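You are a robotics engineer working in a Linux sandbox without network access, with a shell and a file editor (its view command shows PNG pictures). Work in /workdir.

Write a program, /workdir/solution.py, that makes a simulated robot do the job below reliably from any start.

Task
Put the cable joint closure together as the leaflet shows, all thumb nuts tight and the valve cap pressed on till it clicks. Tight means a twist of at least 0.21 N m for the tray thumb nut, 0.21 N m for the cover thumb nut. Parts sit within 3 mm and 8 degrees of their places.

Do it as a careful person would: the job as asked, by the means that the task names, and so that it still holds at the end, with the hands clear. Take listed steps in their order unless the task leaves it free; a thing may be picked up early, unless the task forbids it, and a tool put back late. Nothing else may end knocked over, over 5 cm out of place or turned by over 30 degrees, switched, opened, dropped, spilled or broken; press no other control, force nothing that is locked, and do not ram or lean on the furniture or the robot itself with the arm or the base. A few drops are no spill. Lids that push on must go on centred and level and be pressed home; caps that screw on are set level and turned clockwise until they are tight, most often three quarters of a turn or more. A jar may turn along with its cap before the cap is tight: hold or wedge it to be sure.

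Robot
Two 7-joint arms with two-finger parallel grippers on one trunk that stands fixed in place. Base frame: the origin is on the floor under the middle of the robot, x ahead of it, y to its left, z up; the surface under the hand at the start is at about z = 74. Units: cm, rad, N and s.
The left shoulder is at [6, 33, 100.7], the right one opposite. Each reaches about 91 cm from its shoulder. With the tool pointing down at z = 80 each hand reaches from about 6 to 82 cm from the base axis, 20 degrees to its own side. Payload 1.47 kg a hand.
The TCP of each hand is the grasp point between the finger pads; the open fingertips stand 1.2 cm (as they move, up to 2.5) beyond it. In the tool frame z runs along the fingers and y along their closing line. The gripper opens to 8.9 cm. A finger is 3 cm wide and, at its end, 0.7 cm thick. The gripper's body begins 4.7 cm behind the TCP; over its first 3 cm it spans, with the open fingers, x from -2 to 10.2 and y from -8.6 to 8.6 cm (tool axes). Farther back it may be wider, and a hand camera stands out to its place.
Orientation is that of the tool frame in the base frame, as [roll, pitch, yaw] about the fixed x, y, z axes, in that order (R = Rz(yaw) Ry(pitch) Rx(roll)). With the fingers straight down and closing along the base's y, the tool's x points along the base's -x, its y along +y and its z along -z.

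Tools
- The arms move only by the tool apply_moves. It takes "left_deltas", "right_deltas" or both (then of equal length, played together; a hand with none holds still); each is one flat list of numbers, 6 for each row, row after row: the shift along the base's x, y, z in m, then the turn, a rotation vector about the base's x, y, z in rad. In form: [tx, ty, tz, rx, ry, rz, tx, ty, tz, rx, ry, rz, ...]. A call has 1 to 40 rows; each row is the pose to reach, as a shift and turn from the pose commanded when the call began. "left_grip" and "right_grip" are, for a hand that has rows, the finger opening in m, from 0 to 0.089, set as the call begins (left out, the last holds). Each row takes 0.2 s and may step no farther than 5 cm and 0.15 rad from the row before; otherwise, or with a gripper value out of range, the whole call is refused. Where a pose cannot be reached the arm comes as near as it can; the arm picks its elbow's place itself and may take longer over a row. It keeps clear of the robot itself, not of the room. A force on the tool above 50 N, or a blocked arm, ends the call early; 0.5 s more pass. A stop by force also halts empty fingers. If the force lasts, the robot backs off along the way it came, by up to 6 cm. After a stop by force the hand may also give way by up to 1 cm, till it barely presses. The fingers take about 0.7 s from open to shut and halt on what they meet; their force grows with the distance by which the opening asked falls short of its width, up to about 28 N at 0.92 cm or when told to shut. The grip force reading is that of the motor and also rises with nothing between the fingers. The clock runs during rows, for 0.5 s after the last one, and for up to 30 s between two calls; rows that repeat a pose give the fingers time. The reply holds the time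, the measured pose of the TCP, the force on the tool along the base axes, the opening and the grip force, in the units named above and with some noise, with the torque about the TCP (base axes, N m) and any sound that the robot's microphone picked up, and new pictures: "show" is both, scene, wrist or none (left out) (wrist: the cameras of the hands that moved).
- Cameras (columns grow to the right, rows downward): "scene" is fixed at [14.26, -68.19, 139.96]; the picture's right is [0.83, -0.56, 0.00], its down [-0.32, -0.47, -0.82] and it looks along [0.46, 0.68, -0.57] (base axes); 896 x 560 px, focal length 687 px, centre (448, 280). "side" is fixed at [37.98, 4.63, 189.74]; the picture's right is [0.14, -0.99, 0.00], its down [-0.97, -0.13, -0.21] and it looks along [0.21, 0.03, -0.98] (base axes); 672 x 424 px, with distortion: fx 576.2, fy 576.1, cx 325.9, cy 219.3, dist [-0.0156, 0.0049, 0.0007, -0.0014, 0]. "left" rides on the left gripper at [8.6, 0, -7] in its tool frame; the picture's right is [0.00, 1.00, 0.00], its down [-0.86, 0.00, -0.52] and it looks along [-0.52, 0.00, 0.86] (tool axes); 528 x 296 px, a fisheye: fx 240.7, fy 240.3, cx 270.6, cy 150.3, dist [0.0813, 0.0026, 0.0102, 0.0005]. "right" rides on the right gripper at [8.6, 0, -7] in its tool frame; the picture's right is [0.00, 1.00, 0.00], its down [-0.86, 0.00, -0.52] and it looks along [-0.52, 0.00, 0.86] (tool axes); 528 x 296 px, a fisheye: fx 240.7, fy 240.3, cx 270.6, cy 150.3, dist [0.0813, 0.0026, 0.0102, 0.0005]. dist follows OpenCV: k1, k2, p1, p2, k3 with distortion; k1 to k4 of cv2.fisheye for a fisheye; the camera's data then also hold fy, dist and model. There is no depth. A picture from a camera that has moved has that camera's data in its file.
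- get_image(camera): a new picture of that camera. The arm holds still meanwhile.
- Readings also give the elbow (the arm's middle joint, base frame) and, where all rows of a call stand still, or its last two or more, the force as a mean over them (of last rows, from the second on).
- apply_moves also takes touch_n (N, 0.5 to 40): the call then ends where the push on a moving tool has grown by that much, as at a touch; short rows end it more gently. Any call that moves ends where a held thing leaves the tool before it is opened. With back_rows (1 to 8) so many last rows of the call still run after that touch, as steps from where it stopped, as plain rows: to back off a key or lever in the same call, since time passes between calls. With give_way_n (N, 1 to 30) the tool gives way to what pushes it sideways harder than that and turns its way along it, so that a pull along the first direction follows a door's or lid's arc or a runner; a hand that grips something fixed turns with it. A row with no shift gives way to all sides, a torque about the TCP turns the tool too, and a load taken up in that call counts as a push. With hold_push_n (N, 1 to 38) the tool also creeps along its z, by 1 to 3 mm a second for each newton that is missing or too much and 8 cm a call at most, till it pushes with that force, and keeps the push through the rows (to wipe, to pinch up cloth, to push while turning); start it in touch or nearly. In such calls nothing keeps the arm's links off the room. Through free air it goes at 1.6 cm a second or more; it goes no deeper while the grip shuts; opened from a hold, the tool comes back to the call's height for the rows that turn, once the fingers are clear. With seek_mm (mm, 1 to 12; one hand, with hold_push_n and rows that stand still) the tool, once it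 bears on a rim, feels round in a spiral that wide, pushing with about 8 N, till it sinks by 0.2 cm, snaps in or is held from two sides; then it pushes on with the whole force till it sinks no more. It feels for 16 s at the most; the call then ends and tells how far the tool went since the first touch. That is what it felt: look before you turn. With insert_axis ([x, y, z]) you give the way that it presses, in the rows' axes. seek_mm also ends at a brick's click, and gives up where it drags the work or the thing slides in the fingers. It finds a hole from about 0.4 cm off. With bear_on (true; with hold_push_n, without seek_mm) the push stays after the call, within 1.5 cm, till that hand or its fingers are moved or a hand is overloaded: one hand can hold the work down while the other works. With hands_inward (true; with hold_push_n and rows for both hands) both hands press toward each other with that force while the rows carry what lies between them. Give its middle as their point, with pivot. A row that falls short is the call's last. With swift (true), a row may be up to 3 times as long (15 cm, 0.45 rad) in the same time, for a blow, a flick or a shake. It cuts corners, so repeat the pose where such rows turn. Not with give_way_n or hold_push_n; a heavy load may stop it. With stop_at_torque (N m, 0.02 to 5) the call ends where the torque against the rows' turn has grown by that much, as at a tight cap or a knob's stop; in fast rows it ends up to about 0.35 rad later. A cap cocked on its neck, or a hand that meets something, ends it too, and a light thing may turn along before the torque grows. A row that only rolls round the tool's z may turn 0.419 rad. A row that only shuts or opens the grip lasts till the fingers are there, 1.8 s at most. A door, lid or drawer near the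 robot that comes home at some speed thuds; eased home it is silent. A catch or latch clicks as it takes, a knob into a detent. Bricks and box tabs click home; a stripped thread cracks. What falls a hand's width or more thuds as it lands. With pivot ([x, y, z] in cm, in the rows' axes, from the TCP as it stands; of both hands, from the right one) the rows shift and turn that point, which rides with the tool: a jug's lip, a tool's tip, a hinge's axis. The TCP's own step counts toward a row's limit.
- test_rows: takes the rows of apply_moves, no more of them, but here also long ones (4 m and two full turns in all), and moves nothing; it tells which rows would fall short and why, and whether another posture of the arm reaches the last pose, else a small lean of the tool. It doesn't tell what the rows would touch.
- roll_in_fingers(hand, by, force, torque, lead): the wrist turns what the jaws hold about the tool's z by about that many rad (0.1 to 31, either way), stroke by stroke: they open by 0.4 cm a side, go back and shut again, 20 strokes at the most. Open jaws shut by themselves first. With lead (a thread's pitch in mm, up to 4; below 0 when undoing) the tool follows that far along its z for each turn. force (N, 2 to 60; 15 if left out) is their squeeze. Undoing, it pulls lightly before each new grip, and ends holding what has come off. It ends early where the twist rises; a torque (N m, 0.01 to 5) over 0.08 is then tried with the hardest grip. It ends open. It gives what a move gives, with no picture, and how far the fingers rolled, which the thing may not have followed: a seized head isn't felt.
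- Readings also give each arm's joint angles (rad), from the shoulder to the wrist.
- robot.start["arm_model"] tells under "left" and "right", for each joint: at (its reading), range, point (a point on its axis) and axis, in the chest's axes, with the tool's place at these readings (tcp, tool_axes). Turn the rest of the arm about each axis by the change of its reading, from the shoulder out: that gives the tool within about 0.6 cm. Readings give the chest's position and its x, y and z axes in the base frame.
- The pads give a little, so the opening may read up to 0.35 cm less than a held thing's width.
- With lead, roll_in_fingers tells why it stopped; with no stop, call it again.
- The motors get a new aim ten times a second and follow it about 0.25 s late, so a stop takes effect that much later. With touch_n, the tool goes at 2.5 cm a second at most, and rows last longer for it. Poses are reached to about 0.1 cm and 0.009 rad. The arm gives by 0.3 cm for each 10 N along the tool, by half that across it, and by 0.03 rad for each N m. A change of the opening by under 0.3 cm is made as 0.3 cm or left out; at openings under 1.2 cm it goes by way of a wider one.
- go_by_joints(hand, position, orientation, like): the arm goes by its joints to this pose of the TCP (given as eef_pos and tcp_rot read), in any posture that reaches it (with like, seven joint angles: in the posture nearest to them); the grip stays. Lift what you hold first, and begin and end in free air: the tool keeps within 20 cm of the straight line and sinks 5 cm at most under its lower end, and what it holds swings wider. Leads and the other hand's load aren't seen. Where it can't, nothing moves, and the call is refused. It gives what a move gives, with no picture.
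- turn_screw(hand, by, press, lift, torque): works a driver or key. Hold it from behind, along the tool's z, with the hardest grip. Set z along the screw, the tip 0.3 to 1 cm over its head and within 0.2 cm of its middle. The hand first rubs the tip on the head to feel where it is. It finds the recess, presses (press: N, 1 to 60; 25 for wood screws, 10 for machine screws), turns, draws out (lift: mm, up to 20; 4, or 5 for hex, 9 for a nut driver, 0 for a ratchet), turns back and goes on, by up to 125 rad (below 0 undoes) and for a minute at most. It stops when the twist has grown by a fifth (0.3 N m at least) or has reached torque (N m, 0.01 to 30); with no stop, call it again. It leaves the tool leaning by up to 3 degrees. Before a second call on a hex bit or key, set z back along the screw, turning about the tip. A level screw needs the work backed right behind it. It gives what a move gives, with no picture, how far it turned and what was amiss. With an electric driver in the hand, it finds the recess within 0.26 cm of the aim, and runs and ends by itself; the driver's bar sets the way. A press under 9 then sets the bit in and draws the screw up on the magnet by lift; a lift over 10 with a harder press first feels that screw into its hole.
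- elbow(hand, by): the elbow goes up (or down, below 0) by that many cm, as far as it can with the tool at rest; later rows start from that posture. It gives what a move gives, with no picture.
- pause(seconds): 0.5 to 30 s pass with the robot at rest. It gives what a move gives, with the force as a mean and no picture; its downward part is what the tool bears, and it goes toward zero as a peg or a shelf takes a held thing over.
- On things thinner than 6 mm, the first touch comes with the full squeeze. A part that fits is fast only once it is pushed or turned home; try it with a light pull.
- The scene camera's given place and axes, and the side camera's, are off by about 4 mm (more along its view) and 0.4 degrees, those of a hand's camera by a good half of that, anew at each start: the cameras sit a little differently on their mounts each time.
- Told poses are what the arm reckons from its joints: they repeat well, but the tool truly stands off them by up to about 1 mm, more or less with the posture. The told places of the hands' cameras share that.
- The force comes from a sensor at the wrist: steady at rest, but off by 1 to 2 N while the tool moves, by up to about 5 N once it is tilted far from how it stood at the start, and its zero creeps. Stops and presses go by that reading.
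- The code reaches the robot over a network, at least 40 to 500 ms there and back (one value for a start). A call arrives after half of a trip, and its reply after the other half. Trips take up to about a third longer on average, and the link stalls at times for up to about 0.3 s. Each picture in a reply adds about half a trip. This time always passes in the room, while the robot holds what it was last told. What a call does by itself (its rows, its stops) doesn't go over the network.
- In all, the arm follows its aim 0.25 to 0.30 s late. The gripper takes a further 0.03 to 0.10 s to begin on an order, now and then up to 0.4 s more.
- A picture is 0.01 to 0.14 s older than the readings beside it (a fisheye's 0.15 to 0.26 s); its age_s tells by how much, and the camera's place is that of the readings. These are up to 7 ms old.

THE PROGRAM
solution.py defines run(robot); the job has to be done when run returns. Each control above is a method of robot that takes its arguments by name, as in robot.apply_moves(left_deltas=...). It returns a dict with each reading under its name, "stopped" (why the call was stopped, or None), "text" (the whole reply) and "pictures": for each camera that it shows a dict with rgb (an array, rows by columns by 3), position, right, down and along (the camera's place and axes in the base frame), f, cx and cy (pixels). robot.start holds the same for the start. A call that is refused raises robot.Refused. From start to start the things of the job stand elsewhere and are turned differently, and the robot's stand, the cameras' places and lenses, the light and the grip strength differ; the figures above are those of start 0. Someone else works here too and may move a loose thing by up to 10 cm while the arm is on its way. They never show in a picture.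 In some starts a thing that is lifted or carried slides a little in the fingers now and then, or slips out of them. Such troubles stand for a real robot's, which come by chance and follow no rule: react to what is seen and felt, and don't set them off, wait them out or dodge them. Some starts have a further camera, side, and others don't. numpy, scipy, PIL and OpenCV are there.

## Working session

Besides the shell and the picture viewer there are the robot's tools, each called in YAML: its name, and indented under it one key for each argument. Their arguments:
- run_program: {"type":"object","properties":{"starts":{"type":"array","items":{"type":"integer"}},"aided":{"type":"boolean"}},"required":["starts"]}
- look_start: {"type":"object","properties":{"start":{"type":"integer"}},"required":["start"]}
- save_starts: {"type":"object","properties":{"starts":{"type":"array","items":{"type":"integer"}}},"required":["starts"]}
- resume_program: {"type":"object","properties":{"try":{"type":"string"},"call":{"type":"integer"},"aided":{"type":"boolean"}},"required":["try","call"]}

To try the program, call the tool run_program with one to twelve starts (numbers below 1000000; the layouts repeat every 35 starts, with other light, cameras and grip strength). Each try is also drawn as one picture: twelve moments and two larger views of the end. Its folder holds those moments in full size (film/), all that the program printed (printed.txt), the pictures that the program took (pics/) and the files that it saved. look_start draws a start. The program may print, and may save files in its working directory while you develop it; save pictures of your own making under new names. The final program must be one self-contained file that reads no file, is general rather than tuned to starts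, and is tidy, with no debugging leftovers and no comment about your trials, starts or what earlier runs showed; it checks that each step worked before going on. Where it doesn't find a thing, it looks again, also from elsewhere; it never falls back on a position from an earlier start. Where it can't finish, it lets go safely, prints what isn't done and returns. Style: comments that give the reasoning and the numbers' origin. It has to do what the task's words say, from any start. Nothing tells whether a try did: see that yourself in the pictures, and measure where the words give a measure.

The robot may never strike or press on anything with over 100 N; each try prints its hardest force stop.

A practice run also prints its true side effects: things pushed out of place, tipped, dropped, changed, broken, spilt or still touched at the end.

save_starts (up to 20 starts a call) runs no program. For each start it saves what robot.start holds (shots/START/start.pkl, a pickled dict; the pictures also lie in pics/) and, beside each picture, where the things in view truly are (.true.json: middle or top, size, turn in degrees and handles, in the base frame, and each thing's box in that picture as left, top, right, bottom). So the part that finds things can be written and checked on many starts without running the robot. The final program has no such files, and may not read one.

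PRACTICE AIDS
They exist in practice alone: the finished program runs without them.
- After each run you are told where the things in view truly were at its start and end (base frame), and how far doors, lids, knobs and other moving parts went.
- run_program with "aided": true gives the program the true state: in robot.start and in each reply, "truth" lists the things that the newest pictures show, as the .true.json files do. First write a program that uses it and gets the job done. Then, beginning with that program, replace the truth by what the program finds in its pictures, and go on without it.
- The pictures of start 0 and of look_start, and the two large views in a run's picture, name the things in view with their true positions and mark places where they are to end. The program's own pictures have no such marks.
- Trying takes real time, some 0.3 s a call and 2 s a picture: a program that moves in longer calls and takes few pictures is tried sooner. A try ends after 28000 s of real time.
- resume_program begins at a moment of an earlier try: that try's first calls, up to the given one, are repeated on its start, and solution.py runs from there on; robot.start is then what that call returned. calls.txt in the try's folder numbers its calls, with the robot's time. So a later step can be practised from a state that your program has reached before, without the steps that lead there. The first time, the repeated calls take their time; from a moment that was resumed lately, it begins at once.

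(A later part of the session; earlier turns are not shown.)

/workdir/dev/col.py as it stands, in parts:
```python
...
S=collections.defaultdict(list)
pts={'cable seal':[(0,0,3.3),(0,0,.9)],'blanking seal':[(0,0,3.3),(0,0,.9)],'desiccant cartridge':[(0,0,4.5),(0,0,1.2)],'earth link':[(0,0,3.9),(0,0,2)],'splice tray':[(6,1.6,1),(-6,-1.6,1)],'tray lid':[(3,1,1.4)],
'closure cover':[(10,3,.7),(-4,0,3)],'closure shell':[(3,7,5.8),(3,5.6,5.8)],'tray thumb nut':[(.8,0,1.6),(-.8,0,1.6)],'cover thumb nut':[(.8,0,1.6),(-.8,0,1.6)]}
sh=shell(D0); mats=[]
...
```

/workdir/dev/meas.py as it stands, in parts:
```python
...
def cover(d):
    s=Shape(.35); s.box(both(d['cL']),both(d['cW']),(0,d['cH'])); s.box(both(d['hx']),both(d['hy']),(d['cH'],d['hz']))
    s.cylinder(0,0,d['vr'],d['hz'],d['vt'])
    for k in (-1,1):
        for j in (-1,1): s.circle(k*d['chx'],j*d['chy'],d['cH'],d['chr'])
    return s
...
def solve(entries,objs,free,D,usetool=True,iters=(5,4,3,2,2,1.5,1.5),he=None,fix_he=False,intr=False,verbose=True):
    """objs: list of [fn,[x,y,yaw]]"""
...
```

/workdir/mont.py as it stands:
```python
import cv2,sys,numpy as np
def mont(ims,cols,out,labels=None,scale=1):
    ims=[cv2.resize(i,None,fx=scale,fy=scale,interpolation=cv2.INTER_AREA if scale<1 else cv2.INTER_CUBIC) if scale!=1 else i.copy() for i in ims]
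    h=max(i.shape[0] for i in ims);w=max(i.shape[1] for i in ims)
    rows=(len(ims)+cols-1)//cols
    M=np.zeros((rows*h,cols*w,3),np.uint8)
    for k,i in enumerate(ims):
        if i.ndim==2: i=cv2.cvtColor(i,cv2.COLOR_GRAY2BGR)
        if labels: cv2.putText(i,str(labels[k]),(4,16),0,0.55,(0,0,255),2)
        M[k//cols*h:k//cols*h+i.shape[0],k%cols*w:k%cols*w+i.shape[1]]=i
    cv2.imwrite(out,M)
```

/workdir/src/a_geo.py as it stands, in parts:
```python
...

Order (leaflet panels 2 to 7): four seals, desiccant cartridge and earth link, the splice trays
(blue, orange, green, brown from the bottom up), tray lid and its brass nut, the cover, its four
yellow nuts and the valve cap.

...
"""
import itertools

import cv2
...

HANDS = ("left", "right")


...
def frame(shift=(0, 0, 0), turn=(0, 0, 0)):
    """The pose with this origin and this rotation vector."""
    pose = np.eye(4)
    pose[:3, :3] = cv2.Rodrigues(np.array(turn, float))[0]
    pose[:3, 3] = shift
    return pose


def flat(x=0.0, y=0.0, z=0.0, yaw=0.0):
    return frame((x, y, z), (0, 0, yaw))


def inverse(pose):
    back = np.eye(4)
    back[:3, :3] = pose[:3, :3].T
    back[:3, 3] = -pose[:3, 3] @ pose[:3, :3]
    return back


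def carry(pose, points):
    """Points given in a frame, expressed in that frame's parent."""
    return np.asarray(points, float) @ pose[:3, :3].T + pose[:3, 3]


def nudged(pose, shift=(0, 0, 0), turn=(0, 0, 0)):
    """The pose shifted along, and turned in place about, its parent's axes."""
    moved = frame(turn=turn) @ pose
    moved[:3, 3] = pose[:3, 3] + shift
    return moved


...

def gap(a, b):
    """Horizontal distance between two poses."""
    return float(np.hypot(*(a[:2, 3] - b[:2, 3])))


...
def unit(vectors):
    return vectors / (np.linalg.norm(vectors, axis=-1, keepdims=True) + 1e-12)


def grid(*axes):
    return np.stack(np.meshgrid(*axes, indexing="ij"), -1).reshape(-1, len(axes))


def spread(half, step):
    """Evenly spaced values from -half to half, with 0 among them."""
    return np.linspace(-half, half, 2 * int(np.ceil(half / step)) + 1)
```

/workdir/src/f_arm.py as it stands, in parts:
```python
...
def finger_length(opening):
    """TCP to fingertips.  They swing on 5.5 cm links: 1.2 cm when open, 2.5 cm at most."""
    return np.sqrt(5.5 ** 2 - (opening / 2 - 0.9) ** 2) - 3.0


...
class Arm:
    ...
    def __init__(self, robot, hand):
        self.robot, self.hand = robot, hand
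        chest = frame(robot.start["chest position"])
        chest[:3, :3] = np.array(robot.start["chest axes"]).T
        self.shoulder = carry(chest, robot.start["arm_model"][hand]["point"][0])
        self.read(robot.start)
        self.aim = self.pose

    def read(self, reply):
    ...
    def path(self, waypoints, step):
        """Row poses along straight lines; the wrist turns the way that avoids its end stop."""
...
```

View /workdir/v/a.png

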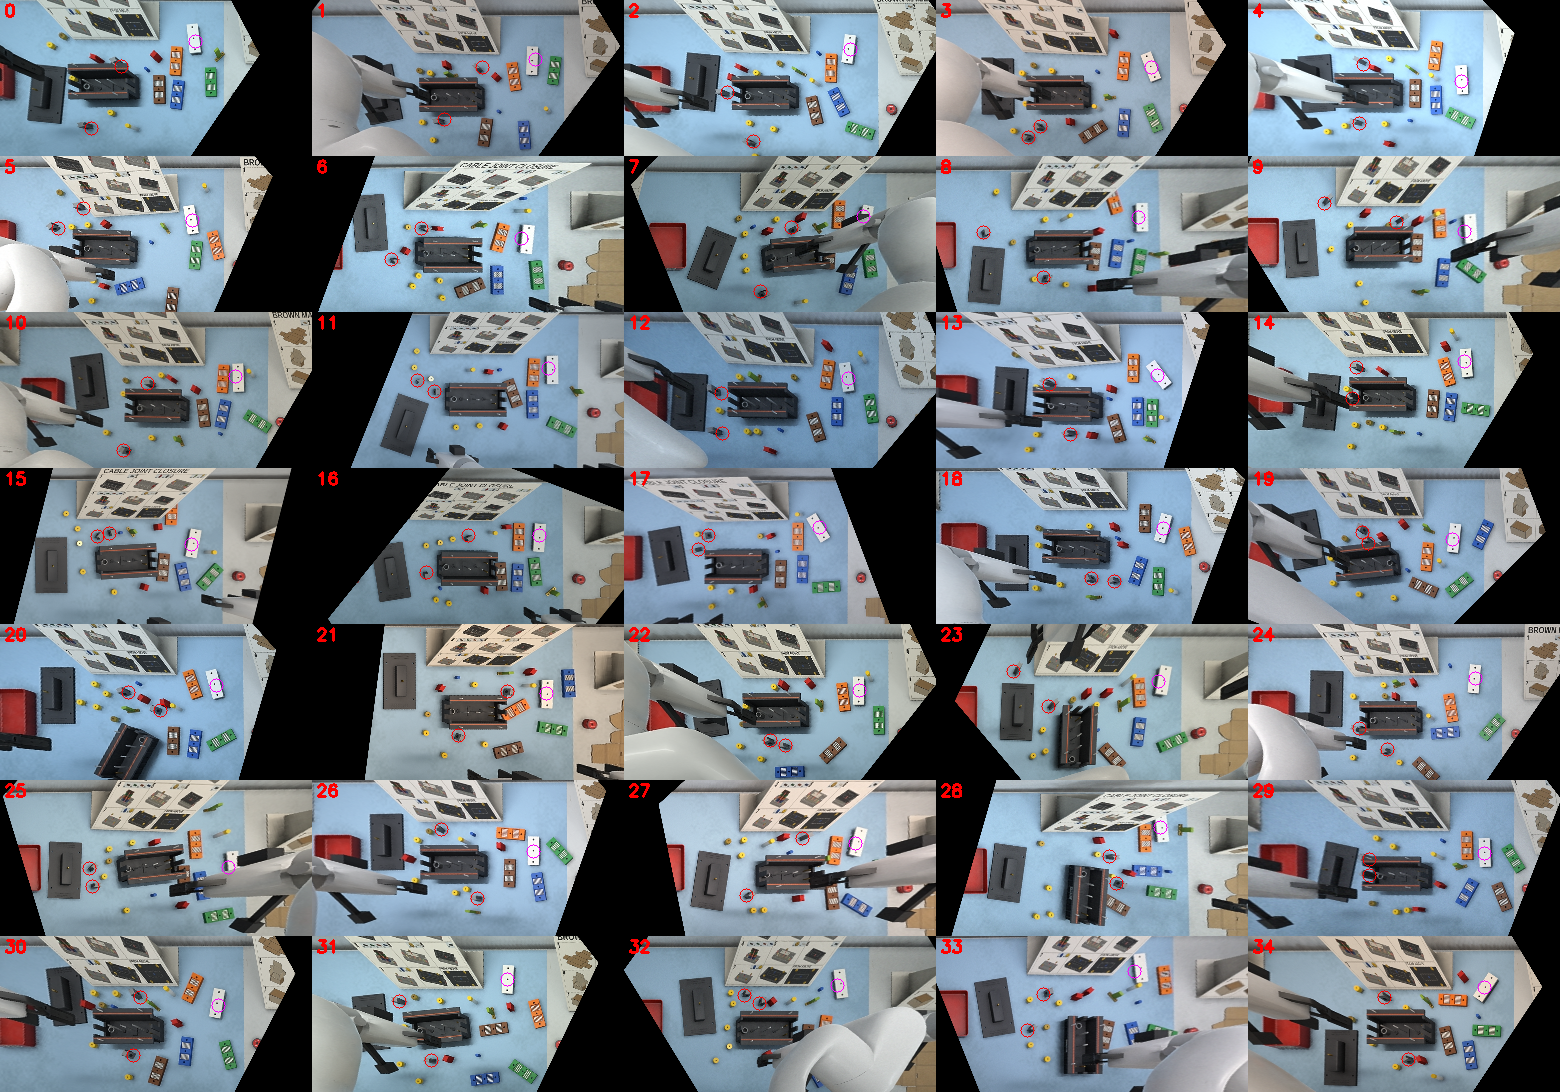

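```bash
cd /workdir && mkdir -p old && cp -r src old/src1 && python3 - <<'E'
import re
p='src/a_geo.py'; s=open(p).read()
s=s.replace('import itertools\n','from dataclasses import dataclass, replace\n')
s=s.replace('HANDS = ("left", "right")\n','TABLE = 74.0    # height of the bench top, from the task\n')
s=s.replace('''def gap(a, b):''','''def tilt(pose):
    """The angle between a pose's z and straight up."""
    return float(np.arccos(np.clip(pose[2, 2], -1, 1)))


def gap(a, b):''')
open(p,'w').write(s)
E
cat > src/b_shape.py <<'E'
# ------------------------------------------------------------------------------------------------
# Models
# ------------------------------------------------------------------------------------------------

# Ranges of hue (degrees), saturation and value, in pictures balanced on the blue bench mat.  They
# are wide enough for the gripper's shadow, so brass counts as yellow and brown as orange.
COLOURS = {
    "mat": ((185, 222), (0.18, 0.45), (0.45, 9)),
    "red": ((-15, 11), (0.45, 1), (0.1, 9)),
    "orange": ((11, 36), (0.25, 1), (0.2, 9)),
    "yellow": ((34, 72), (0.17, 1), (0.25, 9)),
    "lime": ((68, 112), (0.25, 1), (0.15, 9)),
    "green": ((115, 165), (0.28, 1), (0.15, 9)),
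    "blue": ((212, 240), (0.47, 1), (0.15, 9)),
    "white": ((-30, 330), (0, 0.15), (0.9, 9)),
    "pale": ((-30, 330), (0, 0.21), (0.55, 9)),
    "grey": ((-30, 330), (0, 0.22), (0.2, 1.05)),
    "dark": ((-30, 330), (0, 0.3), (0, 0.6)),
}


class Shape:
    """Coloured boxes and upright cylinders, and points along the edges a camera can see."""

    def __init__(self, spacing=1.0, colour="dark"):
        self.spacing = spacing
        self.colour = colour    # the main colour, by which the thing is looked for
        self.boxes, self.box_colours = np.zeros((0, 2, 3)), []
        self.rods, self.rod_colours = np.zeros((0, 5)), []
        self.points, self.tangents = np.zeros((0, 3)), np.zeros((0, 3))
        self.low, self.high = np.full(3, np.inf), np.full(3, -np.inf)

    @property
    def middle(self):
        return (self.low + self.high) / 2

    @property
    def radius(self):
        return np.linalg.norm(self.high - self.low) / 2

    def _edge(self, points, tangents):
        self.points = np.vstack([self.points, points])
        self.tangents = np.vstack([self.tangents, np.broadcast_to(tangents, points.shape)])

    def _solid(self, low, high, colour):
        self.low, self.high = np.minimum(self.low, low), np.maximum(self.high, high)
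        return list(COLOURS).index(colour or self.colour)

    def line(self, a, b):
        a, b = np.array(a, float), np.array(b, float)
        count = max(2, int(np.linalg.norm(b - a) / self.spacing))
        self._edge(a + (b - a) * (np.arange(count)[:, None] + 0.5) / count, unit(b - a))

    def loop(self, corners, z):
        for a, b in zip(corners, corners[1:] + corners[:1]):
            self.line((*a, z), (*b, z))

    def circle(self, x, y, z, radius):
        count = max(10, int(2 * np.pi * radius / self.spacing))
        angle = np.arange(count) * 2 * np.pi / count
        cos, sin = np.cos(angle), np.sin(angle)
        self._edge(np.c_[cos, sin, 0 * cos] * radius + (x, y, z), np.c_[-sin, cos, 0 * cos])

    def prism(self, corners, low, high):
        self.loop(corners, low)
        self.loop(corners, high)
        for corner in corners:
            self.line((*corner, low), (*corner, high))

    def block(self, xs, ys, zs, colour=None):
        """A solid box whose edges are not used."""
        corners = np.sort(np.array([xs, ys, zs], float).T, axis=0)
        self.boxes = np.vstack([self.boxes, [corners]])
        self.box_colours.append(self._solid(*corners, colour))

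    def box(self, xs, ys, zs, colour=None):
        self.block(xs, ys, zs, colour)
        self.prism(rectangle(xs, ys), *zs)

    def rod(self, x, y, radius, low, high, colour=None):
        """A solid cylinder whose rims are not used."""
        self.rods = np.vstack([self.rods, (x, y, radius, low, high)])
        self.rod_colours.append(
            self._solid((x - radius, y - radius, low), (x + radius, y + radius, high), colour))

    def cylinder(self, x, y, radius, low, high, colour=None):
        self.rod(x, y, radius, low, high, colour)
        self.circle(x, y, low, radius)
        self.circle(x, y, high, radius)

    def edges(self, eye):
        """Edge points and directions, with the outlines that the cylinders show to this eye."""
        points, tangents = [self.points], [self.tangents]
        for x, y, radius, low, high in self.rods:
            away = np.hypot(eye[0] - x, eye[1] - y)
            if away <= radius:
                continue
            count = max(2, int((high - low) / self.spacing))
            z = low + (high - low) * (np.arange(count) + 0.5) / count
            for side in (-1, 1):
                angle = np.arctan2(eye[1] - y, eye[0] - x) + side * np.arccos(radius / away)
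                points.append(grid([x + radius * np.cos(angle)], [y + radius * np.sin(angle)], z))
                tangents.append(np.tile((0.0, 0.0, 1.0), (count, 1)))
        return np.vstack(points), np.vstack(tangents)

    def _entries(self, eye, points, grown):
        """Where each ray from the eye (0) through a point (1) enters each solid; else inf."""
        rays = points - eye
        rays = np.where(np.abs(rays) < 1e-9, 1e-9, rays)

        def slab(low, high, axis):
            a = (low[:, None] - grown - eye[axis]) / rays[:, axis]
            b = (high[:, None] + grown - eye[axis]) / rays[:, axis]
            return np.minimum(a, b), np.maximum(a, b)

        def shared(*spans):
            near = np.max([span[0] for span in spans], axis=0)
            far = np.min([span[1] for span in spans], axis=0)
            return np.where((near < far) & (far > 0), near, np.inf)

        offset = eye[:2] - self.rods[:, :2]
        square = (rays[:, :2] ** 2).sum(1)
        nearest = -offset @ rays[:, :2].T / square
        outside = (offset ** 2).sum(1) - (self.rods[:, 2] + grown) ** 2
        half = np.sqrt(np.maximum(nearest ** 2 - outside[:, None] / square, 0))
        return np.vstack([
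            shared(*(slab(self.boxes[:, 0, k], self.boxes[:, 1, k], k) for k in range(3))),
            shared((nearest - half, nearest + half), slab(self.rods[:, 3], self.rods[:, 4], 2))])

    def entry(self, eye, points, grown=0.0):
        return self._entries(eye, points, grown).min(0)

    def patches(self, eye):
        """An even spread of surface points that the eye sees, their colours, and points beside."""
        margin = 0.3 + 0.1 * self.radius
        across = np.linalg.svd((self.middle - eye)[None])[2][1:]
        steps = np.linspace(-1, 1, 21) * (self.radius + margin)
        plane = self.middle + grid(steps, steps) @ across
        entries = self._entries(eye, plane, 0.0)
        inside = np.isfinite(entries).any(0)
        beside = np.isfinite(self.entry(eye, plane, margin)) & ~inside
        surface = eye + (plane[inside] - eye) * entries.min(0)[inside, None]
        colours = np.array(self.box_colours + self.rod_colours)[entries.argmin(0)[inside]]
        return surface, colours, plane[beside]

    def distance(self, points):
        """How far each point is from the solid; below 0 inside it."""
        points = points[:, None]
        past_box = np.maximum(self.boxes[:, 0] - points, points - self.boxes[:, 1])
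        past_rod = np.stack([
            np.linalg.norm(points[..., :2] - self.rods[:, :2], axis=-1) - self.rods[:, 2],
            np.maximum(self.rods[:, 3] - points[..., 2], points[..., 2] - self.rods[:, 4])], -1)
        return np.hstack([np.linalg.norm(np.maximum(past, 0), axis=-1) + np.minimum(past.max(-1), 0)
                          for past in (past_box, past_rod)]).min(1)


def rectangle(xs, ys):
    return [(xs[0], ys[0]), (xs[1], ys[0]), (xs[1], ys[1]), (xs[0], ys[1])]


def both(half):
    return (-half, half)


E
cat > src/c_parts.py <<'E'
# The parts' sizes are measured from close-up pictures, to about 0.3 mm.  Each frame has its origin
# in the middle of the underside.  The shell's x points from the cartridge ring to the brass pins.
STUDS = rectangle(both(9.0), both(6.6))
RIM, PLATE, STUD_TOP, TRAY_HEIGHT = 5.8, 0.7, 7.5, 0.95


def shell_shape():
    shape = Shape(0.45)
    shape.block(both(13.45), both(5.3), (0, 0.8))                               # floor
    shape.rod(-9.8, 0, 1.35, 0.8, 2.4)                                          # cartridge ring
    shape.circle(-9.8, 0, 2.4, 1.35)
    shape.circle(-9.8, 0, 2.4, 1.08)
    shape.rod(0, 0, 0.3, 4.7, 6.3, "pale")                                      # tray stud
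    for side in (-1, 1):
        shape.block(both(13.45), (side * 4.8, side * 5.3), (0, 5.3))            # wall
        shape.block(both(13.45), (side * 4.8, side * 7.95), (5.3, RIM))         # flange
        shape.loop(rectangle(both(13.45), (side * 4.82, side * 7.95)), RIM)
        shape.loop(rectangle(both(13.43), (side * 5.44, side * 5.76)), RIM)     # gasket
        shape.block((side * 12.5, side * 13.45), both(5.3), (0, 2.4))           # end wall
        for ys in ((-4.8, -3.7), both(1.0), (3.7, 4.8)):                        # teeth by the slots
            shape.block((side * 12.5, side * 13.45), ys, (2.4, 5.0))
            shape.block((side * 12.65, side * 13.35), ys, (5.0, RIM))
            shape.loop(rectangle((side * 12.65, side * 13.35), ys), RIM)
        shape.rod(side * 5.5, 0, 0.4, 1.2, 6.0)                                 # tray post
        shape.rod(9.8, side * 2.1, 0.3, 0.8, 3.0, "yellow")                     # earth pin
    for x, y in STUDS:
        shape.rod(x, y, 0.3, RIM, STUD_TOP - 0.1, "pale")
        shape.circle(x, y, STUD_TOP, 0.2)
    return shape


def stud_shape():
    """What shows of a cover stud above the cover."""
    shape = Shape(0.08, "pale")
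    shape.rod(0, 0, 0.29, 0.1, 0.65)
    shape.rod(0, 0, 0.22, 0.8, 1.0)
    shape.circle(0, 0, 1.0, 0.21)
    return shape


def cover_shape():
    shape = Shape(0.45)
    shape.box(both(13.97), both(7.98), (0, PLATE))
    shape.box(both(7.5), both(2.48), (PLATE, 3.0))                              # grip
    shape.rod(0, 0, 0.36, 3.0, 4.1, "yellow")                                   # valve
    for x, y in STUDS:
        shape.circle(x, y, PLATE, 0.42)
    return shape


def seal_shape(colour):
    """An H in plan, with a foot that is chamfered by about 1.5 mm."""
    shape = Shape(0.15, colour)
    shape.block(both(1.0), both(1.2), (0.3, 3.33))
    shape.block(both(0.88), both(1.15), (0, 0.3))
    for side in (-1, 1):
        shape.block((side * 0.56, side * 1.0), both(1.57), (0.3, 3.33))
        shape.block((side * 0.68, side * 0.88), both(1.45), (0, 0.3))
        shape.line((side * 0.88, -1.45, 0), (side * 0.88, 1.45, 0))
        shape.line((-0.6, side * 1.15, 0), (0.6, side * 1.15, 0))
    half = [(1.0, 1.57), (0.56, 1.57), (0.56, 1.2), (-0.56, 1.2), (-0.56, 1.57), (-1.0, 1.57)]
    outline = half + [(-x, -y) for x, y in half]
    shape.loop(outline, 3.33)
    for corner in outline:
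        shape.line((*corner, 0.4), (*corner, 3.33))
    return shape


def tray_shape(colour, height=TRAY_HEIGHT):
    shape = Shape(0.25, colour)
    shape.box(both(7.0), both(2.7), (0, height))
    for x, radius in ((-5.5, 0.48), (0, 0.41), (5.5, 0.48)):
        shape.circle(x, 0, height, radius)
    return shape


def link_shape():
    shape = Shape(0.15, "lime")
    shape.box(both(0.7), both(2.9), (0, 0.4), "yellow")
    shape.box(both(0.59), both(1.16), (0.4, 3.97))
    for y in both(2.1):
        shape.circle(0, y, 0.4, 0.38)
    return shape


def cartridge_shape():
    shape = Shape(0.15, "yellow")
    shape.rod(0, 0, 0.945, 0.3, 3.6, "pale")
    shape.cylinder(0, 0, 0.85, 0, 0.05, "pale")                                 # chamfered foot
    shape.cylinder(0, 0, 1.0, 3.6, 4.58)
    return shape


def nut_shape():
    shape = Shape(0.15, "yellow")
    shape.rod(0, 0, 0.75, 0, 0.6)
    shape.cylinder(0, 0, 1.34, 0.6, 1.6)
    shape.circle(0, 0, 1.6, 0.31)
    shape.circle(0, 0, 0, 0.31)
    shape.circle(0, 0, 0, 0.75)
    return shape


def cap_shape():
    shape = Shape(0.12, "blue")
    shape.cylinder(0, 0, 0.78, 0, 1.67)
    shape.circle(0, 0, 0, 0.42)
    return shape


def leaflet_shape():
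    shape = Shape(1.0, "pale")
    shape.box((0, 0.3), both(21.15), (0, 30.5))
    return shape


@dataclass(eq=False)
class Kind:
    """A sort of part, and how it is held and fitted."""
    name: str
    shape: Shape
    grips: tuple = ()       # (tool yaw in the part's frame, width); the first is used for fitting
    tip: float = 0.0        # height of the fingertips above the part's underside
    bite: float = 0.6       # from the fingertips up to the middle of the gripped faces
    is_round: bool = False  # all other parts look the same after half a turn
    lead: float = 0.0       # how far above its seat the part meets its slot, pins or posts
    push: float = 6.0       # force that takes it home
    twist: float = 0.0      # N m that the task asks of a nut
    stand: float = 0.0      # height of its underside above the bench as it is laid out
    lean: float = 0.0       # how far it leans back as it is laid out


ACROSS_X, ACROSS_Y = np.pi / 2, 0.0
PUSH_FIT = 26.0     # the task gives 6 to 24 N for push fits

SHELL = Kind("shell", shell_shape())
LEAFLET = Kind("leaflet", leaflet_shape(), lean=0.52)
COVER = Kind("cover", cover_shape(), ((ACROSS_Y, 5.0),), tip=1.0, bite=1.0, lead=1.7, push=10.0)
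RED_SEAL = Kind("blanking seal", seal_shape("red"), ((ACROSS_X, 2.0), (ACROSS_Y, 3.15)),
                tip=1.5, bite=0.9, lead=3.4, push=PUSH_FIT)
GREY_SEAL = replace(RED_SEAL, name="cable seal", shape=seal_shape("grey"))
CARTRIDGE = Kind("cartridge", cartridge_shape(), ((0.0, 2.0),), tip=2.9, bite=1.1, is_round=True,
                 lead=1.6, push=10.0)
LINK = Kind("earth link", link_shape(), ((ACROSS_X, 1.2), (ACROSS_Y, 2.4)), tip=2.6, bite=0.7,
            lead=2.6, push=12.0)
BLUE_TRAY = Kind("blue tray", tray_shape("blue"), ((ACROSS_Y, 5.4),), tip=0.18, bite=0.4, lead=5.4)
ORANGE_TRAY = replace(BLUE_TRAY, name="orange tray", shape=tray_shape("orange"), lead=4.45)
GREEN_TRAY = replace(BLUE_TRAY, name="green tray", shape=tray_shape("green"), lead=3.5)
BROWN_TRAY = replace(ORANGE_TRAY, name="brown tray", lead=2.55)
LID = replace(BLUE_TRAY, name="tray lid", shape=tray_shape("white", 0.4), tip=-0.12, bite=0.3,
              lead=1.6, stand=1.0)
COVER_NUT = Kind("cover thumb nut", nut_shape(), ((0.0, 2.7),), tip=0.45, is_round=True, lead=1.0,
                 twist=0.21)
TRAY_NUT = replace(COVER_NUT, name="tray thumb nut")
CAP = Kind("valve cap", cap_shape(), ((0.0, 1.6),), tip=0.35, is_round=True, lead=1.3,
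           push=PUSH_FIT)

# Pairs that share a model and a colour range: the first of each is the duller one.
DULLER = {TRAY_NUT: COVER_NUT, BROWN_TRAY: ORANGE_TRAY}

# The leaflet's steps, each with the part's seat in the shell's frame.
STEPS = [
    (RED_SEAL, flat(-13, 2.35, 2.4)), (GREY_SEAL, flat(-13, -2.35, 2.4)),
    (GREY_SEAL, flat(13, 2.35, 2.4)), (RED_SEAL, flat(13, -2.35, 2.4)),
    (CARTRIDGE, flat(-9.8, 0, 0.8)), (LINK, flat(9.8, 0, 0.8)),
    *[(kind, flat(z=1.2 + level * TRAY_HEIGHT))
      for level, kind in enumerate((BLUE_TRAY, ORANGE_TRAY, GREEN_TRAY, BROWN_TRAY, LID))],
    (TRAY_NUT, flat(z=1.6 + 4 * TRAY_HEIGHT)),
    (COVER, flat(z=RIM)),
    # Crosswise, so that the cover comes down evenly.
    *[(COVER_NUT, flat(*STUDS[corner], RIM + PLATE)) for corner in (0, 2, 1, 3)],
    (CAP, flat(z=RIM + 3.0)),
]


@dataclass(eq=False)
class Thing:
    """One part, where it was last seen; a fitted part also has its seat."""
    kind: Kind
    pose: np.ndarray
    seat: np.ndarray = None


def solids(things, *but):
    return [(thing.kind.shape, thing.pose) for thing in things if thing not in but]


def finger_length(opening):
    """TCP to fingertips.  They swing on 5.5 cm links: 1.2 cm when open, 2.5 cm at most."""
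    return np.sqrt(5.5 ** 2 - (opening / 2 - 0.9) ** 2) - 3.0


def gripper_shape(opening):
    """The hand in the tool's frame: the task's figures, and the fingers' steps from pictures."""
    shape, tip, inner = Shape(), finger_length(opening), opening / 2
    for side in (-1, 1):
        for thick, start, end in ((0.7, 0, 2.0), (1.2, 2.0, 4.2), (1.9, 4.2, 5.0), (3.3, 5.0, 7.5)):
            shape.block(both(1.5), (side * inner, side * (inner + thick)), (tip - start, tip - end))
    shape.block(both(2.0), both(max(6.0, inner + 4.2)), (-4.7, -7.7))
    shape.block(both(4.0), both(6.5), (-7.7, -22))
    return shape


E
cat > src/d_view.py <<'E'
# ------------------------------------------------------------------------------------------------
# Pictures
# ------------------------------------------------------------------------------------------------

class Camera:
    """A hand's fisheye camera: its mount on the tool, its lens and its colour balance."""

    def __init__(self, picture, tool):
        axes = np.array([picture["right"], picture["down"], picture["along"]], float).T
        self.mount = inverse(tool) @ frame(picture["position"],
                                           Rotation.from_matrix(axes).as_rotvec())
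        self.focal = np.array([picture["f"], picture["fy"]], float)
        self.centre = np.array([picture["cx"], picture["cy"]], float)
        self.stretch = [*picture["dist"][::-1], 1]
        self.mat = np.array([140.0, 172.0, 195.0])  # a usual mat, until a picture shows it

    def pixels(self, points):
        """Where points, given in the camera's frame, lie in the picture."""
        off_axis = np.hypot(points[..., 0], points[..., 1]) + 1e-9
        angle = np.arctan2(off_axis, points[..., 2])
        scale = angle * np.polyval(self.stretch, np.minimum(angle, 1.4) ** 2) / off_axis
        return points[..., :2] * scale[..., None] * self.focal + self.centre

    def balanced(self, rgb):
        """Hue, saturation and value, scaled so that the mat always comes out the same blue."""
        hue, saturation, value = cv2.split(cv2.cvtColor(rgb / 255, cv2.COLOR_RGB2HSV))
        mat = (abs(hue - 207) < 28) & (abs(saturation - 0.31) < 0.19) & (value > 0.42)
        if mat.mean() > 0.1:
            self.mat = np.median(rgb[mat], axis=0)
        hsv = cv2.cvtColor(np.float32(rgb / self.mat * (0.72, 0.88, 1.0)), cv2.COLOR_RGB2HSV)
        hsv[..., 0] = (hsv[..., 0] + 30) % 360 - 30
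        return hsv


class View:
    """One picture, with the tool's pose and opening when it was taken."""

    def __init__(self, rgb, camera, tool, opening):
        self.rgb = np.asarray(rgb, np.float32)
        self.camera, self.tool, self.gripper = camera, tool, gripper_shape(opening)
        self.hsv = camera.balanced(cv2.GaussianBlur(self.rgb, (0, 0), 0.6))
        self.masks = np.array([cv2.inRange(self.hsv, *np.array(ranges, float).T) > 0
                               for ranges in COLOURS.values()])

    @property
    def pose(self):
        return self.tool @ self.camera.mount

    def eye(self, pose):
        """The camera's place in a thing's frame."""
        return carry(inverse(pose), self.pose[:3, 3])

    def pixels(self, points):
        return self.camera.pixels(carry(inverse(self.pose), points))

    def shows(self, pixels, margin=3):
        size = np.array(self.rgb.shape[1::-1])
        return np.all((pixels >= margin) & (pixels <= size - 1 - margin), axis=-1)

    def unhidden(self, points, blockers):
        """Which points lie behind neither the hand nor any of the (shape, pose) pairs."""
        grown = 0.12    # the models' own uncertainty
        rays = points - self.pose[:3, 3]
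        lengths = np.linalg.norm(rays, axis=1)
        free = np.ones(len(points), bool)
        for shape, pose in [(self.gripper, self.tool), *blockers]:
            middle = carry(pose, shape.middle) - self.pose[:3, 3]
            near = free & (middle @ middle - (rays @ middle / lengths) ** 2 < (shape.radius + 0.3) ** 2)
            if near.any():
                entry = shape.entry(self.eye(pose), carry(inverse(pose), points[near]), grown)
                # What a thing merely rests on or against does not hide it.
                free[near] = (1 - entry) * lengths[near] < 3 * grown
        return free

    def coloured(self, points, colours):
        """Which points are in the picture, and which of those have their colour (an index)."""
        pixels = np.rint(self.pixels(points)).astype(int)
        shown = self.shows(pixels)
        return shown, shown & self.masks[colours, pixels[..., 1] * shown, pixels[..., 0] * shown]


def sample(image, pixels):
    """Interpolated values of an image at a two-dimensional array of pixels."""
    return cv2.remap(image, pixels.astype(np.float32), None, cv2.INTER_CUBIC,
                     borderMode=cv2.BORDER_REPLICATE)


def visible_edges(view, shape, pose, blockers):
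    """Model points and picture normals of the edges that stand free in a view."""
    eye = view.eye(pose)
    points, tangents = shape.edges(eye)
    pixels = view.pixels(carry(pose, points))
    # An edge that points at the camera has no direction in the picture.
    keep = view.shows(pixels) & (np.abs((unit(points - eye) * tangents).sum(1)) < 0.96)
    keep[keep] = shape.entry(eye, points[keep], -0.004) > 1
    keep[keep] = view.unhidden(carry(pose, points[keep]), blockers)
    points, tangents, pixels = points[keep], tangents[keep], pixels[keep]
    # An inner edge within 3 pixels of the outline would be taken for the (stronger) outline.
    pixel = np.linalg.norm(points - eye, axis=1, keepdims=True) / view.camera.focal[0]
    across = unit(np.cross(points - eye, tangents)) * pixel
    beside = np.vstack([points + k * across for k in (-3, -0.1, 0.1, 3)])
    solid = np.isfinite(shape.entry(eye, beside)).reshape(4, -1)
    keep = ~(solid[1] & solid[2]) | (solid[0] & solid[3])
    along = unit(view.pixels(carry(pose, points + 0.01 * tangents)) - pixels)
    return points[keep], np.c_[-along[:, 1], along[:, 0]][keep]


def nearest_edges(view, pixels, normals, reach):
    """How far along each normal the picture's best edge lies (pixels), and how clear it is."""
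    steps = np.arange(-reach - 1, reach + 1.01, 0.5)
    across = pixels[:, None] + steps[:, None] * normals[:, None]
    along = normals[:, None, ::-1] * (0.6, -0.6)
    colours = (sample(view.rgb, across + along) + sample(view.rgb, across - along)) / 2
    slope = np.linalg.norm(colours[:, 2:] - colours[:, :-2], axis=2)
    before, here, after = slope[:, :-2], slope[:, 1:-1], slope[:, 2:]
    steps = steps[2:-2]
    merit = np.sqrt(here) * np.exp(-0.5 * (steps / reach) ** 2) * (here >= np.maximum(before, after))
    best = np.arange(len(pixels)), merit.argmax(1)
    bend = np.minimum(before[best] - 2 * here[best] + after[best], -1e-6)
    offsets = steps[best[1]] + np.clip(0.25 * (before[best] - after[best]) / bend, -0.5, 0.5)
    # Grain makes slopes of up to about 6 grey levels a pixel; from 26 on an edge is plain.
    return offsets, np.clip((here[best] - 6) / 20, 0, 1) * (merit[best] > 0)


E
cat > src/e_find.py <<'E'
# ------------------------------------------------------------------------------------------------
# Finding and measuring things
# ------------------------------------------------------------------------------------------------

# How far a fit may shift and turn a pose (x, y, z and about x, y, z), as standard deviations.
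ON_BENCH = np.array([1, 1, 0, 0, 0, 0.3])
NEAR_BENCH = np.array([1, 1, 0.1, 0.004, 0.004, 0.3])   # told poses are true to about 1 mm
ANYHOW = np.array([1, 1, 1, 0.3, 0.3, 0.3])
SEEN = 0.45     # the least quality (see below) of a thing that is really there


def fit_edges(shape, views, blockers, model, freedom, reaches):
    """Robust least squares between a shape's edges and those in the views.

    model(values, view) gives the shape's pose and a function from its points to pixels.  The
    search for edges narrows from round to round (reaches, in pixels).  Returns the values.
    """
    scaled, free = np.zeros(len(freedom)), np.flatnonzero(freedom)
    for reach in reaches:
        rows = []
        for view in views:
            pose, project = model(scaled * freedom, view)
            points, normals = visible_edges(view, shape, pose, blockers)
            if not len(points):
                continue
            pixels = project(points)
            slopes = [((model((scaled + step) * freedom, view)[1](points) - pixels) * normals).sum(1)
                      for step in np.eye(len(freedom))[free] * 1e-3]
            rows.append((np.array(slopes).T * 1e3, *nearest_edges(view, pixels, normals, reach)))
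        if not rows:
            break
        slopes, offsets, clearness = (np.concatenate(column) for column in zip(*rows))
        step = np.zeros(len(free))
        for width in reach * np.array([1, 0.5, 0.3, 0.3]):
            weighted = slopes.T * clearness / (1 + ((slopes @ step - offsets) / width) ** 2) ** 2
            step = np.linalg.solve(weighted @ slopes + np.eye(len(free)),
                                   weighted @ offsets - scaled[free])
        scaled[free] += step
    return scaled * freedom


def refine(shape, pose, views, blockers, freedom, reaches=(5, 3, 2, 1.5), axes=np.eye(3)):
    """The pose near this one whose edges fit best; the freedom is along and about the axes."""
    middle = frame(shape.middle)

    def model(values, view):
        moved = nudged(pose @ middle, axes @ values[:3], axes @ values[3:]) @ inverse(middle)
        return moved, lambda points: view.pixels(carry(moved, points))

    return model(fit_edges(shape, views, blockers, model, freedom, reaches), None)[0]


def calibrate(camera, shape, pose, views, blockers):
    """Correct a camera's mount and lens until its views of one thing on the bench agree."""
    def model(values, view):
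        moved = nudged(pose, values[:3], values[3:6])
        local = inverse(view.pose @ frame(values[6:9], values[9:12])) @ moved

        def project(points):
            pixels = camera.pixels(carry(local, points))
            return pixels + values[12:14] + (pixels - camera.centre) * values[14]
        return view.pose @ local, project

    # The task puts the mount's error at 2 to 3 mm and 0.25 degrees; the lens is off by a pixel or so.
    freedom = np.r_[ON_BENCH, [0.2] * 3, [0.004] * 3, 1.0, 1.0, 0.003]
    values = fit_edges(shape, views, blockers, model, freedom, (7, 5, 3, 2, 1.5, 1.5))
    camera.mount = camera.mount @ frame(values[6:9], values[9:12])
    camera.centre, camera.focal = camera.centre + values[12:14], camera.focal * (1 + values[14])
    return nudged(pose, values[:3], values[3:6])


def colour_match(shape, pose, views, blockers, shifts=np.zeros((1, 3))):
    """For each shift: the share of the shape that has its colours, less the share beside it."""
    counts = np.zeros((2, 2, len(shifts)))
    for view in views:
        surface, colours, beside = shape.patches(view.eye(pose))
        points = carry(pose, np.vstack([surface, beside]))
        colours = np.r_[colours, np.full(len(beside), list(COLOURS).index(shape.colour))]
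        free = view.unhidden(points, blockers)
        inside = (np.arange(len(points)) < len(surface))[free]
        found = np.array(view.coloured(points[free] + shifts[:, None], colours[free]))
        counts += found[..., inside].sum(-1), found[..., ~inside].sum(-1)
    # The 10 keeps a thing that barely shows from scoring well.
    shares = counts[:, 1] / (counts[:, 0] + 10)
    return shares[0] - 0.7 * shares[1]


def edge_match(shape, pose, views, blockers):
    """The share of the shape's visible edges that the pictures show within about a pixel."""
    agreeing, count = 0.0, 10
    for view in views:
        points, normals = visible_edges(view, shape, pose, blockers)
        if len(points):
            offsets, clearness = nearest_edges(view, view.pixels(carry(pose, points)), normals, 3)
            agreeing += (np.sqrt(clearness) * np.exp(-0.5 * offsets ** 2)).sum()
            count += len(points)
    return agreeing / count


def quality(shape, pose, views, blockers):
    """From 0 to 1: how well both colours and edges bear a pose out."""
    colour = max(colour_match(shape, pose, views, blockers)[0], 0)
    return np.sqrt(colour * edge_match(shape, pose, views, blockers))


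def vividness(shape, pose, views, blockers):
    """Saturation times value of a thing's main colour."""
    found = []
    for view in views:
        surface, colours, _ = shape.patches(view.eye(pose))
        points = carry(pose, surface)
        points = points[view.coloured(points, colours)[1] & view.unhidden(points, blockers)]
        columns, rows = np.rint(view.pixels(points)).astype(int).T
        found.extend(view.hsv[rows, columns, 1:].prod(1))
    return np.percentile(found, 75)


def best_views(views, point, count=4):
    """The nearest views that have a point in or almost in the picture."""
    showing = [view for view in views if view.shows(view.pixels(point), -15)]
    return sorted(showing, key=lambda view: np.linalg.norm(view.pose[:3, 3] - point))[:count]


def colour_share(points, colour, views, blockers):
    """For each point: how many of the views that can see it show this colour there."""
    votes, voters = np.zeros(len(points)), np.full(len(points), 0.5)
    for view in views:
        shown, coloured = view.coloured(points, list(COLOURS).index(colour))
        shown[shown] = view.unhidden(points[shown], blockers)
        votes, voters = votes + (shown & coloured), voters + shown
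    return votes / voters


def likely_spots(shape, views, blockers, area, heights, count):
    """Points in an area (two corners) where the views agree on a patch of the shape's colour."""
    size = np.sort(shape.high - shape.low)[1]
    xs, ys = (np.arange(low, high, max(0.5, size / 8)) for low, high in zip(*area))
    peaks = []
    for z in heights:
        share = colour_share(grid(xs, ys, [z]), shape.colour, views, blockers).reshape(len(xs), -1)
        width = 0.3 * size / (xs[1] - xs[0])
        peaks.append(cv2.GaussianBlur(share, (0, 0), width)
                     - cv2.GaussianBlur(share, (0, 0), 2.5 * width))
    points, peaks, spots = grid(xs, ys, heights), np.stack(peaks, -1).ravel(), []
    while len(spots) < count and peaks.max() > 0.05:
        spot = points[peaks.argmax()]
        peaks[np.linalg.norm(points - spot, axis=1) < 0.9 * size] = 0
        if clearance(spot[None], blockers) > 0.15:
            spots.append(spot)
    return spots


def clearance(points, blockers):
    """The least distance between the points and the (shape, pose) pairs, up to 3 cm."""
    least = 3.0
    for shape, pose in blockers:
        local = carry(inverse(pose), points)
        local = local[np.all((local > shape.low - 3) & (local < shape.high + 3), axis=1)]
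        if len(local):
            least = min(least, shape.distance(local).min())
    return least


def locate(shape, guesses, shifts, views, blockers, freedom, tries=2):
    """The best pose near any of the guesses, and its quality: by colour first, then by edges."""
    views = best_views(views, carry(guesses[0], shape.middle))
    scores = np.array([colour_match(shape, guess, views, blockers, shifts) for guess in guesses])
    found = []
    for index in np.argsort(-scores.max(1))[:tries]:
        # The mean of the shifts that are about as good as the best is finer than their grid.
        shift = shifts[scores[index] >= scores[index].max() - 0.02].mean(0)
        pose = refine(shape, nudged(guesses[index], shift), views, blockers, freedom)
        found.append((quality(shape, pose, views, blockers), pose))
    return max(found, key=lambda pair: pair[0])


def level_shifts(half, steps=5):
    return grid(spread(half, half / steps), spread(half, half / steps), [0.0])


def search_bench(kind, views, blockers, area, count):
    """Poses of up to count things of a kind that stand on the bench, the surest first."""
    shape = kind.shape
    stance = frame((0, 0, TABLE + kind.stand), (0, kind.lean, 0))
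    yaws = [0.0] if kind.is_round else np.arange(-np.pi / 2, np.pi / 2, np.pi / 16)
    # From above, a thing's colour is that of its top; the large ones are judged by their middle.
    mark = carry(stance, shape.middle if shape.radius > 10 else (0, 0, shape.high[2] - 0.2))
    found = []
    for spot in likely_spots(shape, views, blockers, area, [mark[2]], 2 * count + 2):
        guesses = [flat(*spot[:2], 0, yaw) @ flat(*-mark[:2]) @ stance for yaw in yaws]
        score, pose = locate(shape, guesses, level_shifts(0.5 * shape.radius), views, blockers,
                             ON_BENCH)
        if score > SEEN / 2:
            found.append(max((score, pose), follow(shape, pose, views, blockers, ON_BENCH),
                             key=lambda pair: pair[0]))
    poses = []
    for score, pose in sorted(found, key=lambda pair: -pair[0]):
        note("   cand", kind.name, score, pose)
        if score > SEEN and all(gap(pose, other) > shape.high[1] for other in poses):
            poses.append(pose)
    return poses[:count]


def follow(shape, pose, views, blockers, freedom):
    """Quality and pose of a thing that should be within about a centimetre of this pose."""
    guesses = [nudged(pose, turn=(0, 0, arc / shape.radius)) for arc in (0, -0.5, 0.5)]
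    direct = refine(shape, pose, best_views(views, carry(pose, shape.middle)), blockers, freedom)
    return max((quality(shape, direct, best_views(views, carry(pose, shape.middle)), blockers), direct),
               locate(shape, guesses, level_shifts(1.2), views, blockers, freedom, tries=1),
               key=lambda pair: pair[0])


E
cat > dev/lib.py <<'E'
import glob,pickle,sys,json,os,time
sys.path.insert(0,'/workdir')
exec(open('/workdir/dev/note.py').read())
for f in sorted(glob.glob('/workdir/src/*.py')): exec(compile(open(f).read(),f,'exec'))
from mont import mont
np.set_printoptions(precision=3,suppress=True,linewidth=170)
def toolpose(st,h): return frame(st[h+'_eef_pos'],Rotation.from_euler('xyz',st[h+'_tcp_rot']).as_rotvec())
def loadlog(r):
    if os.path.exists(f'/workdir/runs/{r}/log.pkl'): return pickle.load(open(f'/workdir/runs/{r}/log.pkl','rb'))
    L=[]
    with open(f'/workdir/runs/{r}/log.pks','rb') as f:
        try:
            while True: L.append(pickle.load(f))
        except (EOFError,pickle.UnpicklingError): return L
def mkviews(L,cams=None):
    cams={} if cams is None else cams; V=[]
    for e in L:
        h=e['cam']
        if h not in('left','right'): continue
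        T=toolpose(e['state'],h)
        if h not in cams: cams[h]=Camera(e['pic'],T)
        V.append(View(e['pic']['rgb'],cams[h],T,e['state'][h+'_width']))
    return V
def overlay(view,items,scale=2,blockers=(),crop=None):
    im=cv2.resize(np.clip(view.rgb,0,255).astype(np.uint8)[...,::-1],None,fx=scale,fy=scale,interpolation=cv2.INTER_CUBIC)
    for sh,P in items:
        pts,_=visible_edges(view,sh,P,list(blockers))
        for u,v in view.pixels(carry(P,pts)): cv2.circle(im,(int(((u+.5)*scale-.5)*8),int(((v+.5)*scale-.5)*8)),6,(255,0,255),-1,cv2.LINE_AA,3)
    if crop:
        sh,P=items[0]; c=view.pixels(carry(P,sh.middle))*scale; im=cv2.getRectSubPix(im,(crop,crop),(float(c[0]),float(c[1])))
    return im
E
cat > dev/note.py <<'E'
def _fmt(a):
    import numpy as np
    if isinstance(a,np.ndarray) and a.shape==(4,4):
        t=np.degrees(np.arccos(np.clip(abs(a[2,2]) if False else a[2,2],-1,1)))
        return '<%.2f,%.2f,%.2f y%.1f t%.1f>'%(*a[:3,3],np.degrees(np.arctan2(a[1,0],a[0,0])),t)
    if isinstance(a,np.ndarray): return str(a.round(3).tolist()).replace(' ','')
    if isinstance(a,(float,np.floating)): return '%.3f'%a
    return str(a)
_NOTE=[None]
def note(*a):
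    if _NOTE[0] is not False: print('#',*map(_fmt,a),file=_NOTE[0],flush=True)
E
cat > /tmp/a.py <<'E'
exec(open('/workdir/dev/lib.py').read())
for s in sys.argv[1:]:
    V=mkviews(loadlog('006_start'+s)); things=[]; print('start',s,len(V))
    for k,n in ((SHELL,1),(COVER,1),(LEAFLET,1),(BLUE_TRAY,1),(ORANGE_TRAY,2),(GREEN_TRAY,1),(LID,1),(LINK,1),(CARTRIDGE,1),(RED_SEAL,2),(COVER_NUT,5),(CAP,1),(GREY_SEAL,2)):
        t=time.time(); C=[]; note=lambda *a:C.append('%.2f(%.0f,%.0f)'%(a[2],a[3][0,3],a[3][1,3]))
        P=search_bench(k,V,solids(things),((22,-75),(102,65)),n)
        print(k.name,len(P),'%.1fs'%(time.time()-t),*C,[round(float(vividness(k.shape,p,V,solids(things))),2) for p in P] if k in DULLER.values() else '')
        things+=[Thing(k,p) for p in P]
E
python3 /tmp/a.py 0 20
```

```text
start 0 10
shell 1 1.6s 0.80(59,13) 0.80(59,13) 0.33(91,3) 0.27(56,44) 
cover 1 1.1s 0.75(56,45) 0.53(58,14) 0.51(59,45) 0.38(93,4) 
leaflet 1 0.7s 0.67(84,11) 0.54(75,-42) 0.46(63,-81) 0.28(52,-55) 
blue tray 1 0.9s 0.72(56,-19) 0.54(57,-20) 0.43(51,-19) 
orange tray 2 1.4s 0.74(73,-19) 0.72(73,-19) 0.61(21,27) 0.56(72,-19) 0.52(19,-47) 0.42(54,-11) [0.72, 0.35]
green tray 1 0.8s 0.74(62,-36) 0.50(67,-36) 0.44(57,-36) 
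tray lid 1 1.0s 0.76(83,-28) 0.76(83,-28) 0.32(47,-53) 0.26(68,-61) 
earth link 1 0.5s 0.63(75,-40) 
cartridge 1 0.5s 0.61(39,1) 0.33(26,1) 0.32(25,-12) 0.29(26,-2) 
blanking seal 2 1.9s 0.75(74,-10) 0.74(72,19) 0.50(55,-48) 0.41(55,62) 0.40(74,62) 0.40(74,62) 
cover thumb nut 5 1.3s 0.79(47,13) 0.76(80,42) 0.76(63,31) 0.70(69,32) 0.69(84,36) 0.45(23,0) 0.44(22,54) 0.42(80,-70) 0.41(74,-39) 0.38(74,-65) 0.38(58,-61) 0.36(37,-52) [0.77, 0.67, 0.8, 0.78, 0.39]
valve cap 1 0.5s 0.87(68,-5) 0.49(50,-20) 0.48(57,-21) 0.45(62,-22) 
cable seal 2 1.7s 0.68(71,9) 0.64(40,24) 0.54(84,-3) 0.53(85,7) 0.50(84,11) 0.49(84,24) 
start 20 10
shell 1 1.4s 0.78(37,1) 0.34(69,39) 0.29(93,-10) 0.26(76,-78) 
cover 1 0.9s 0.82(69,40) 0.82(69,40) 0.29(79,-79) 0.28(38,1) 
leaflet 0 0.6s 0.40(96,-15) 0.38(79,3) 0.33(85,-68) 0.26(52,-68) 
blue tray 1 0.8s 0.76(44,-28) 0.76(44,-28) 0.47(41,-27) 
orange tray 2 1.3s 0.80(74,-27) 0.77(74,-27) 0.77(74,-27) 0.70(46,-17) 0.31(54,-76) 0.29(33,-67) [0.83, 0.26]
green tray 1 0.7s 0.74(46,-41) 0.74(46,-41) 0.74(46,-41) 
tray lid 1 1.0s 0.89(74,-38) 0.88(74,-38) 0.26(42,-58) 0.25(75,-54) 
earth link 1 0.3s 0.73(61,3) 
cartridge 1 0.4s 0.71(62,-21) 0.45(69,-69) 0.25(21,-41) 
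blanking seal 2 1.8s 0.82(64,-15) 0.79(66,-4) 0.52(50,-58) 0.39(69,52) 0.37(50,52) 0.29(69,55) 
cover thumb nut 5 1.3s 0.83(74,21) 0.79(63,20) 0.78(69,15) 0.78(65,28) 0.75(57,11) 0.37(25,-71) 0.36(31,-62) 0.35(31,-62) 0.31(38,-62) 0.31(52,-70) 0.29(71,-70) 0.29(69,-74) [0.85, 0.87, 0.89, 0.87, 0.45]
valve cap 1 0.5s 0.87(74,-1) 0.46(50,-30) 0.40(44,-29) 0.36(39,-29) 
cable seal 2 1.7s 0.66(70,6) 0.64(61,-10) 0.53(49,-17) 0.51(43,-17) 0.25(22,-69) 0.25(32,7) 
```

```bash
cd /workdir && cat > /tmp/b.py <<'E'
exec(open('/workdir/dev/lib.py').read())
pal={'mat':(230,190,140),'dark':(40,40,40),'grey':(110,110,110),'pale':(190,190,190),'white':(255,255,255),'red':(0,0,255),'orange':(0,128,255),'yellow':(0,255,255),'lime':(0,255,128),'green':(0,160,0),'blue':(255,0,0)}
ims=[]
for s,idx in (('0',(3,6,8)),('20',(3,6,9))):
    V=mkviews(loadlog('006_start'+s))
    ims+=[V[i].rgb[...,::-1].astype(np.uint8) for i in idx]
    for i in idx:
        m=np.zeros((296,528,3),np.uint8); m[:]=(128,0,128)
        for c in pal: m[V[i].masks[list(COLOURS).index(c)]]=pal[c]
        ims.append(m)
mont(ims,3,'v/a.png')
E
python3 /tmp/b.py
```

```text
(no output)
```

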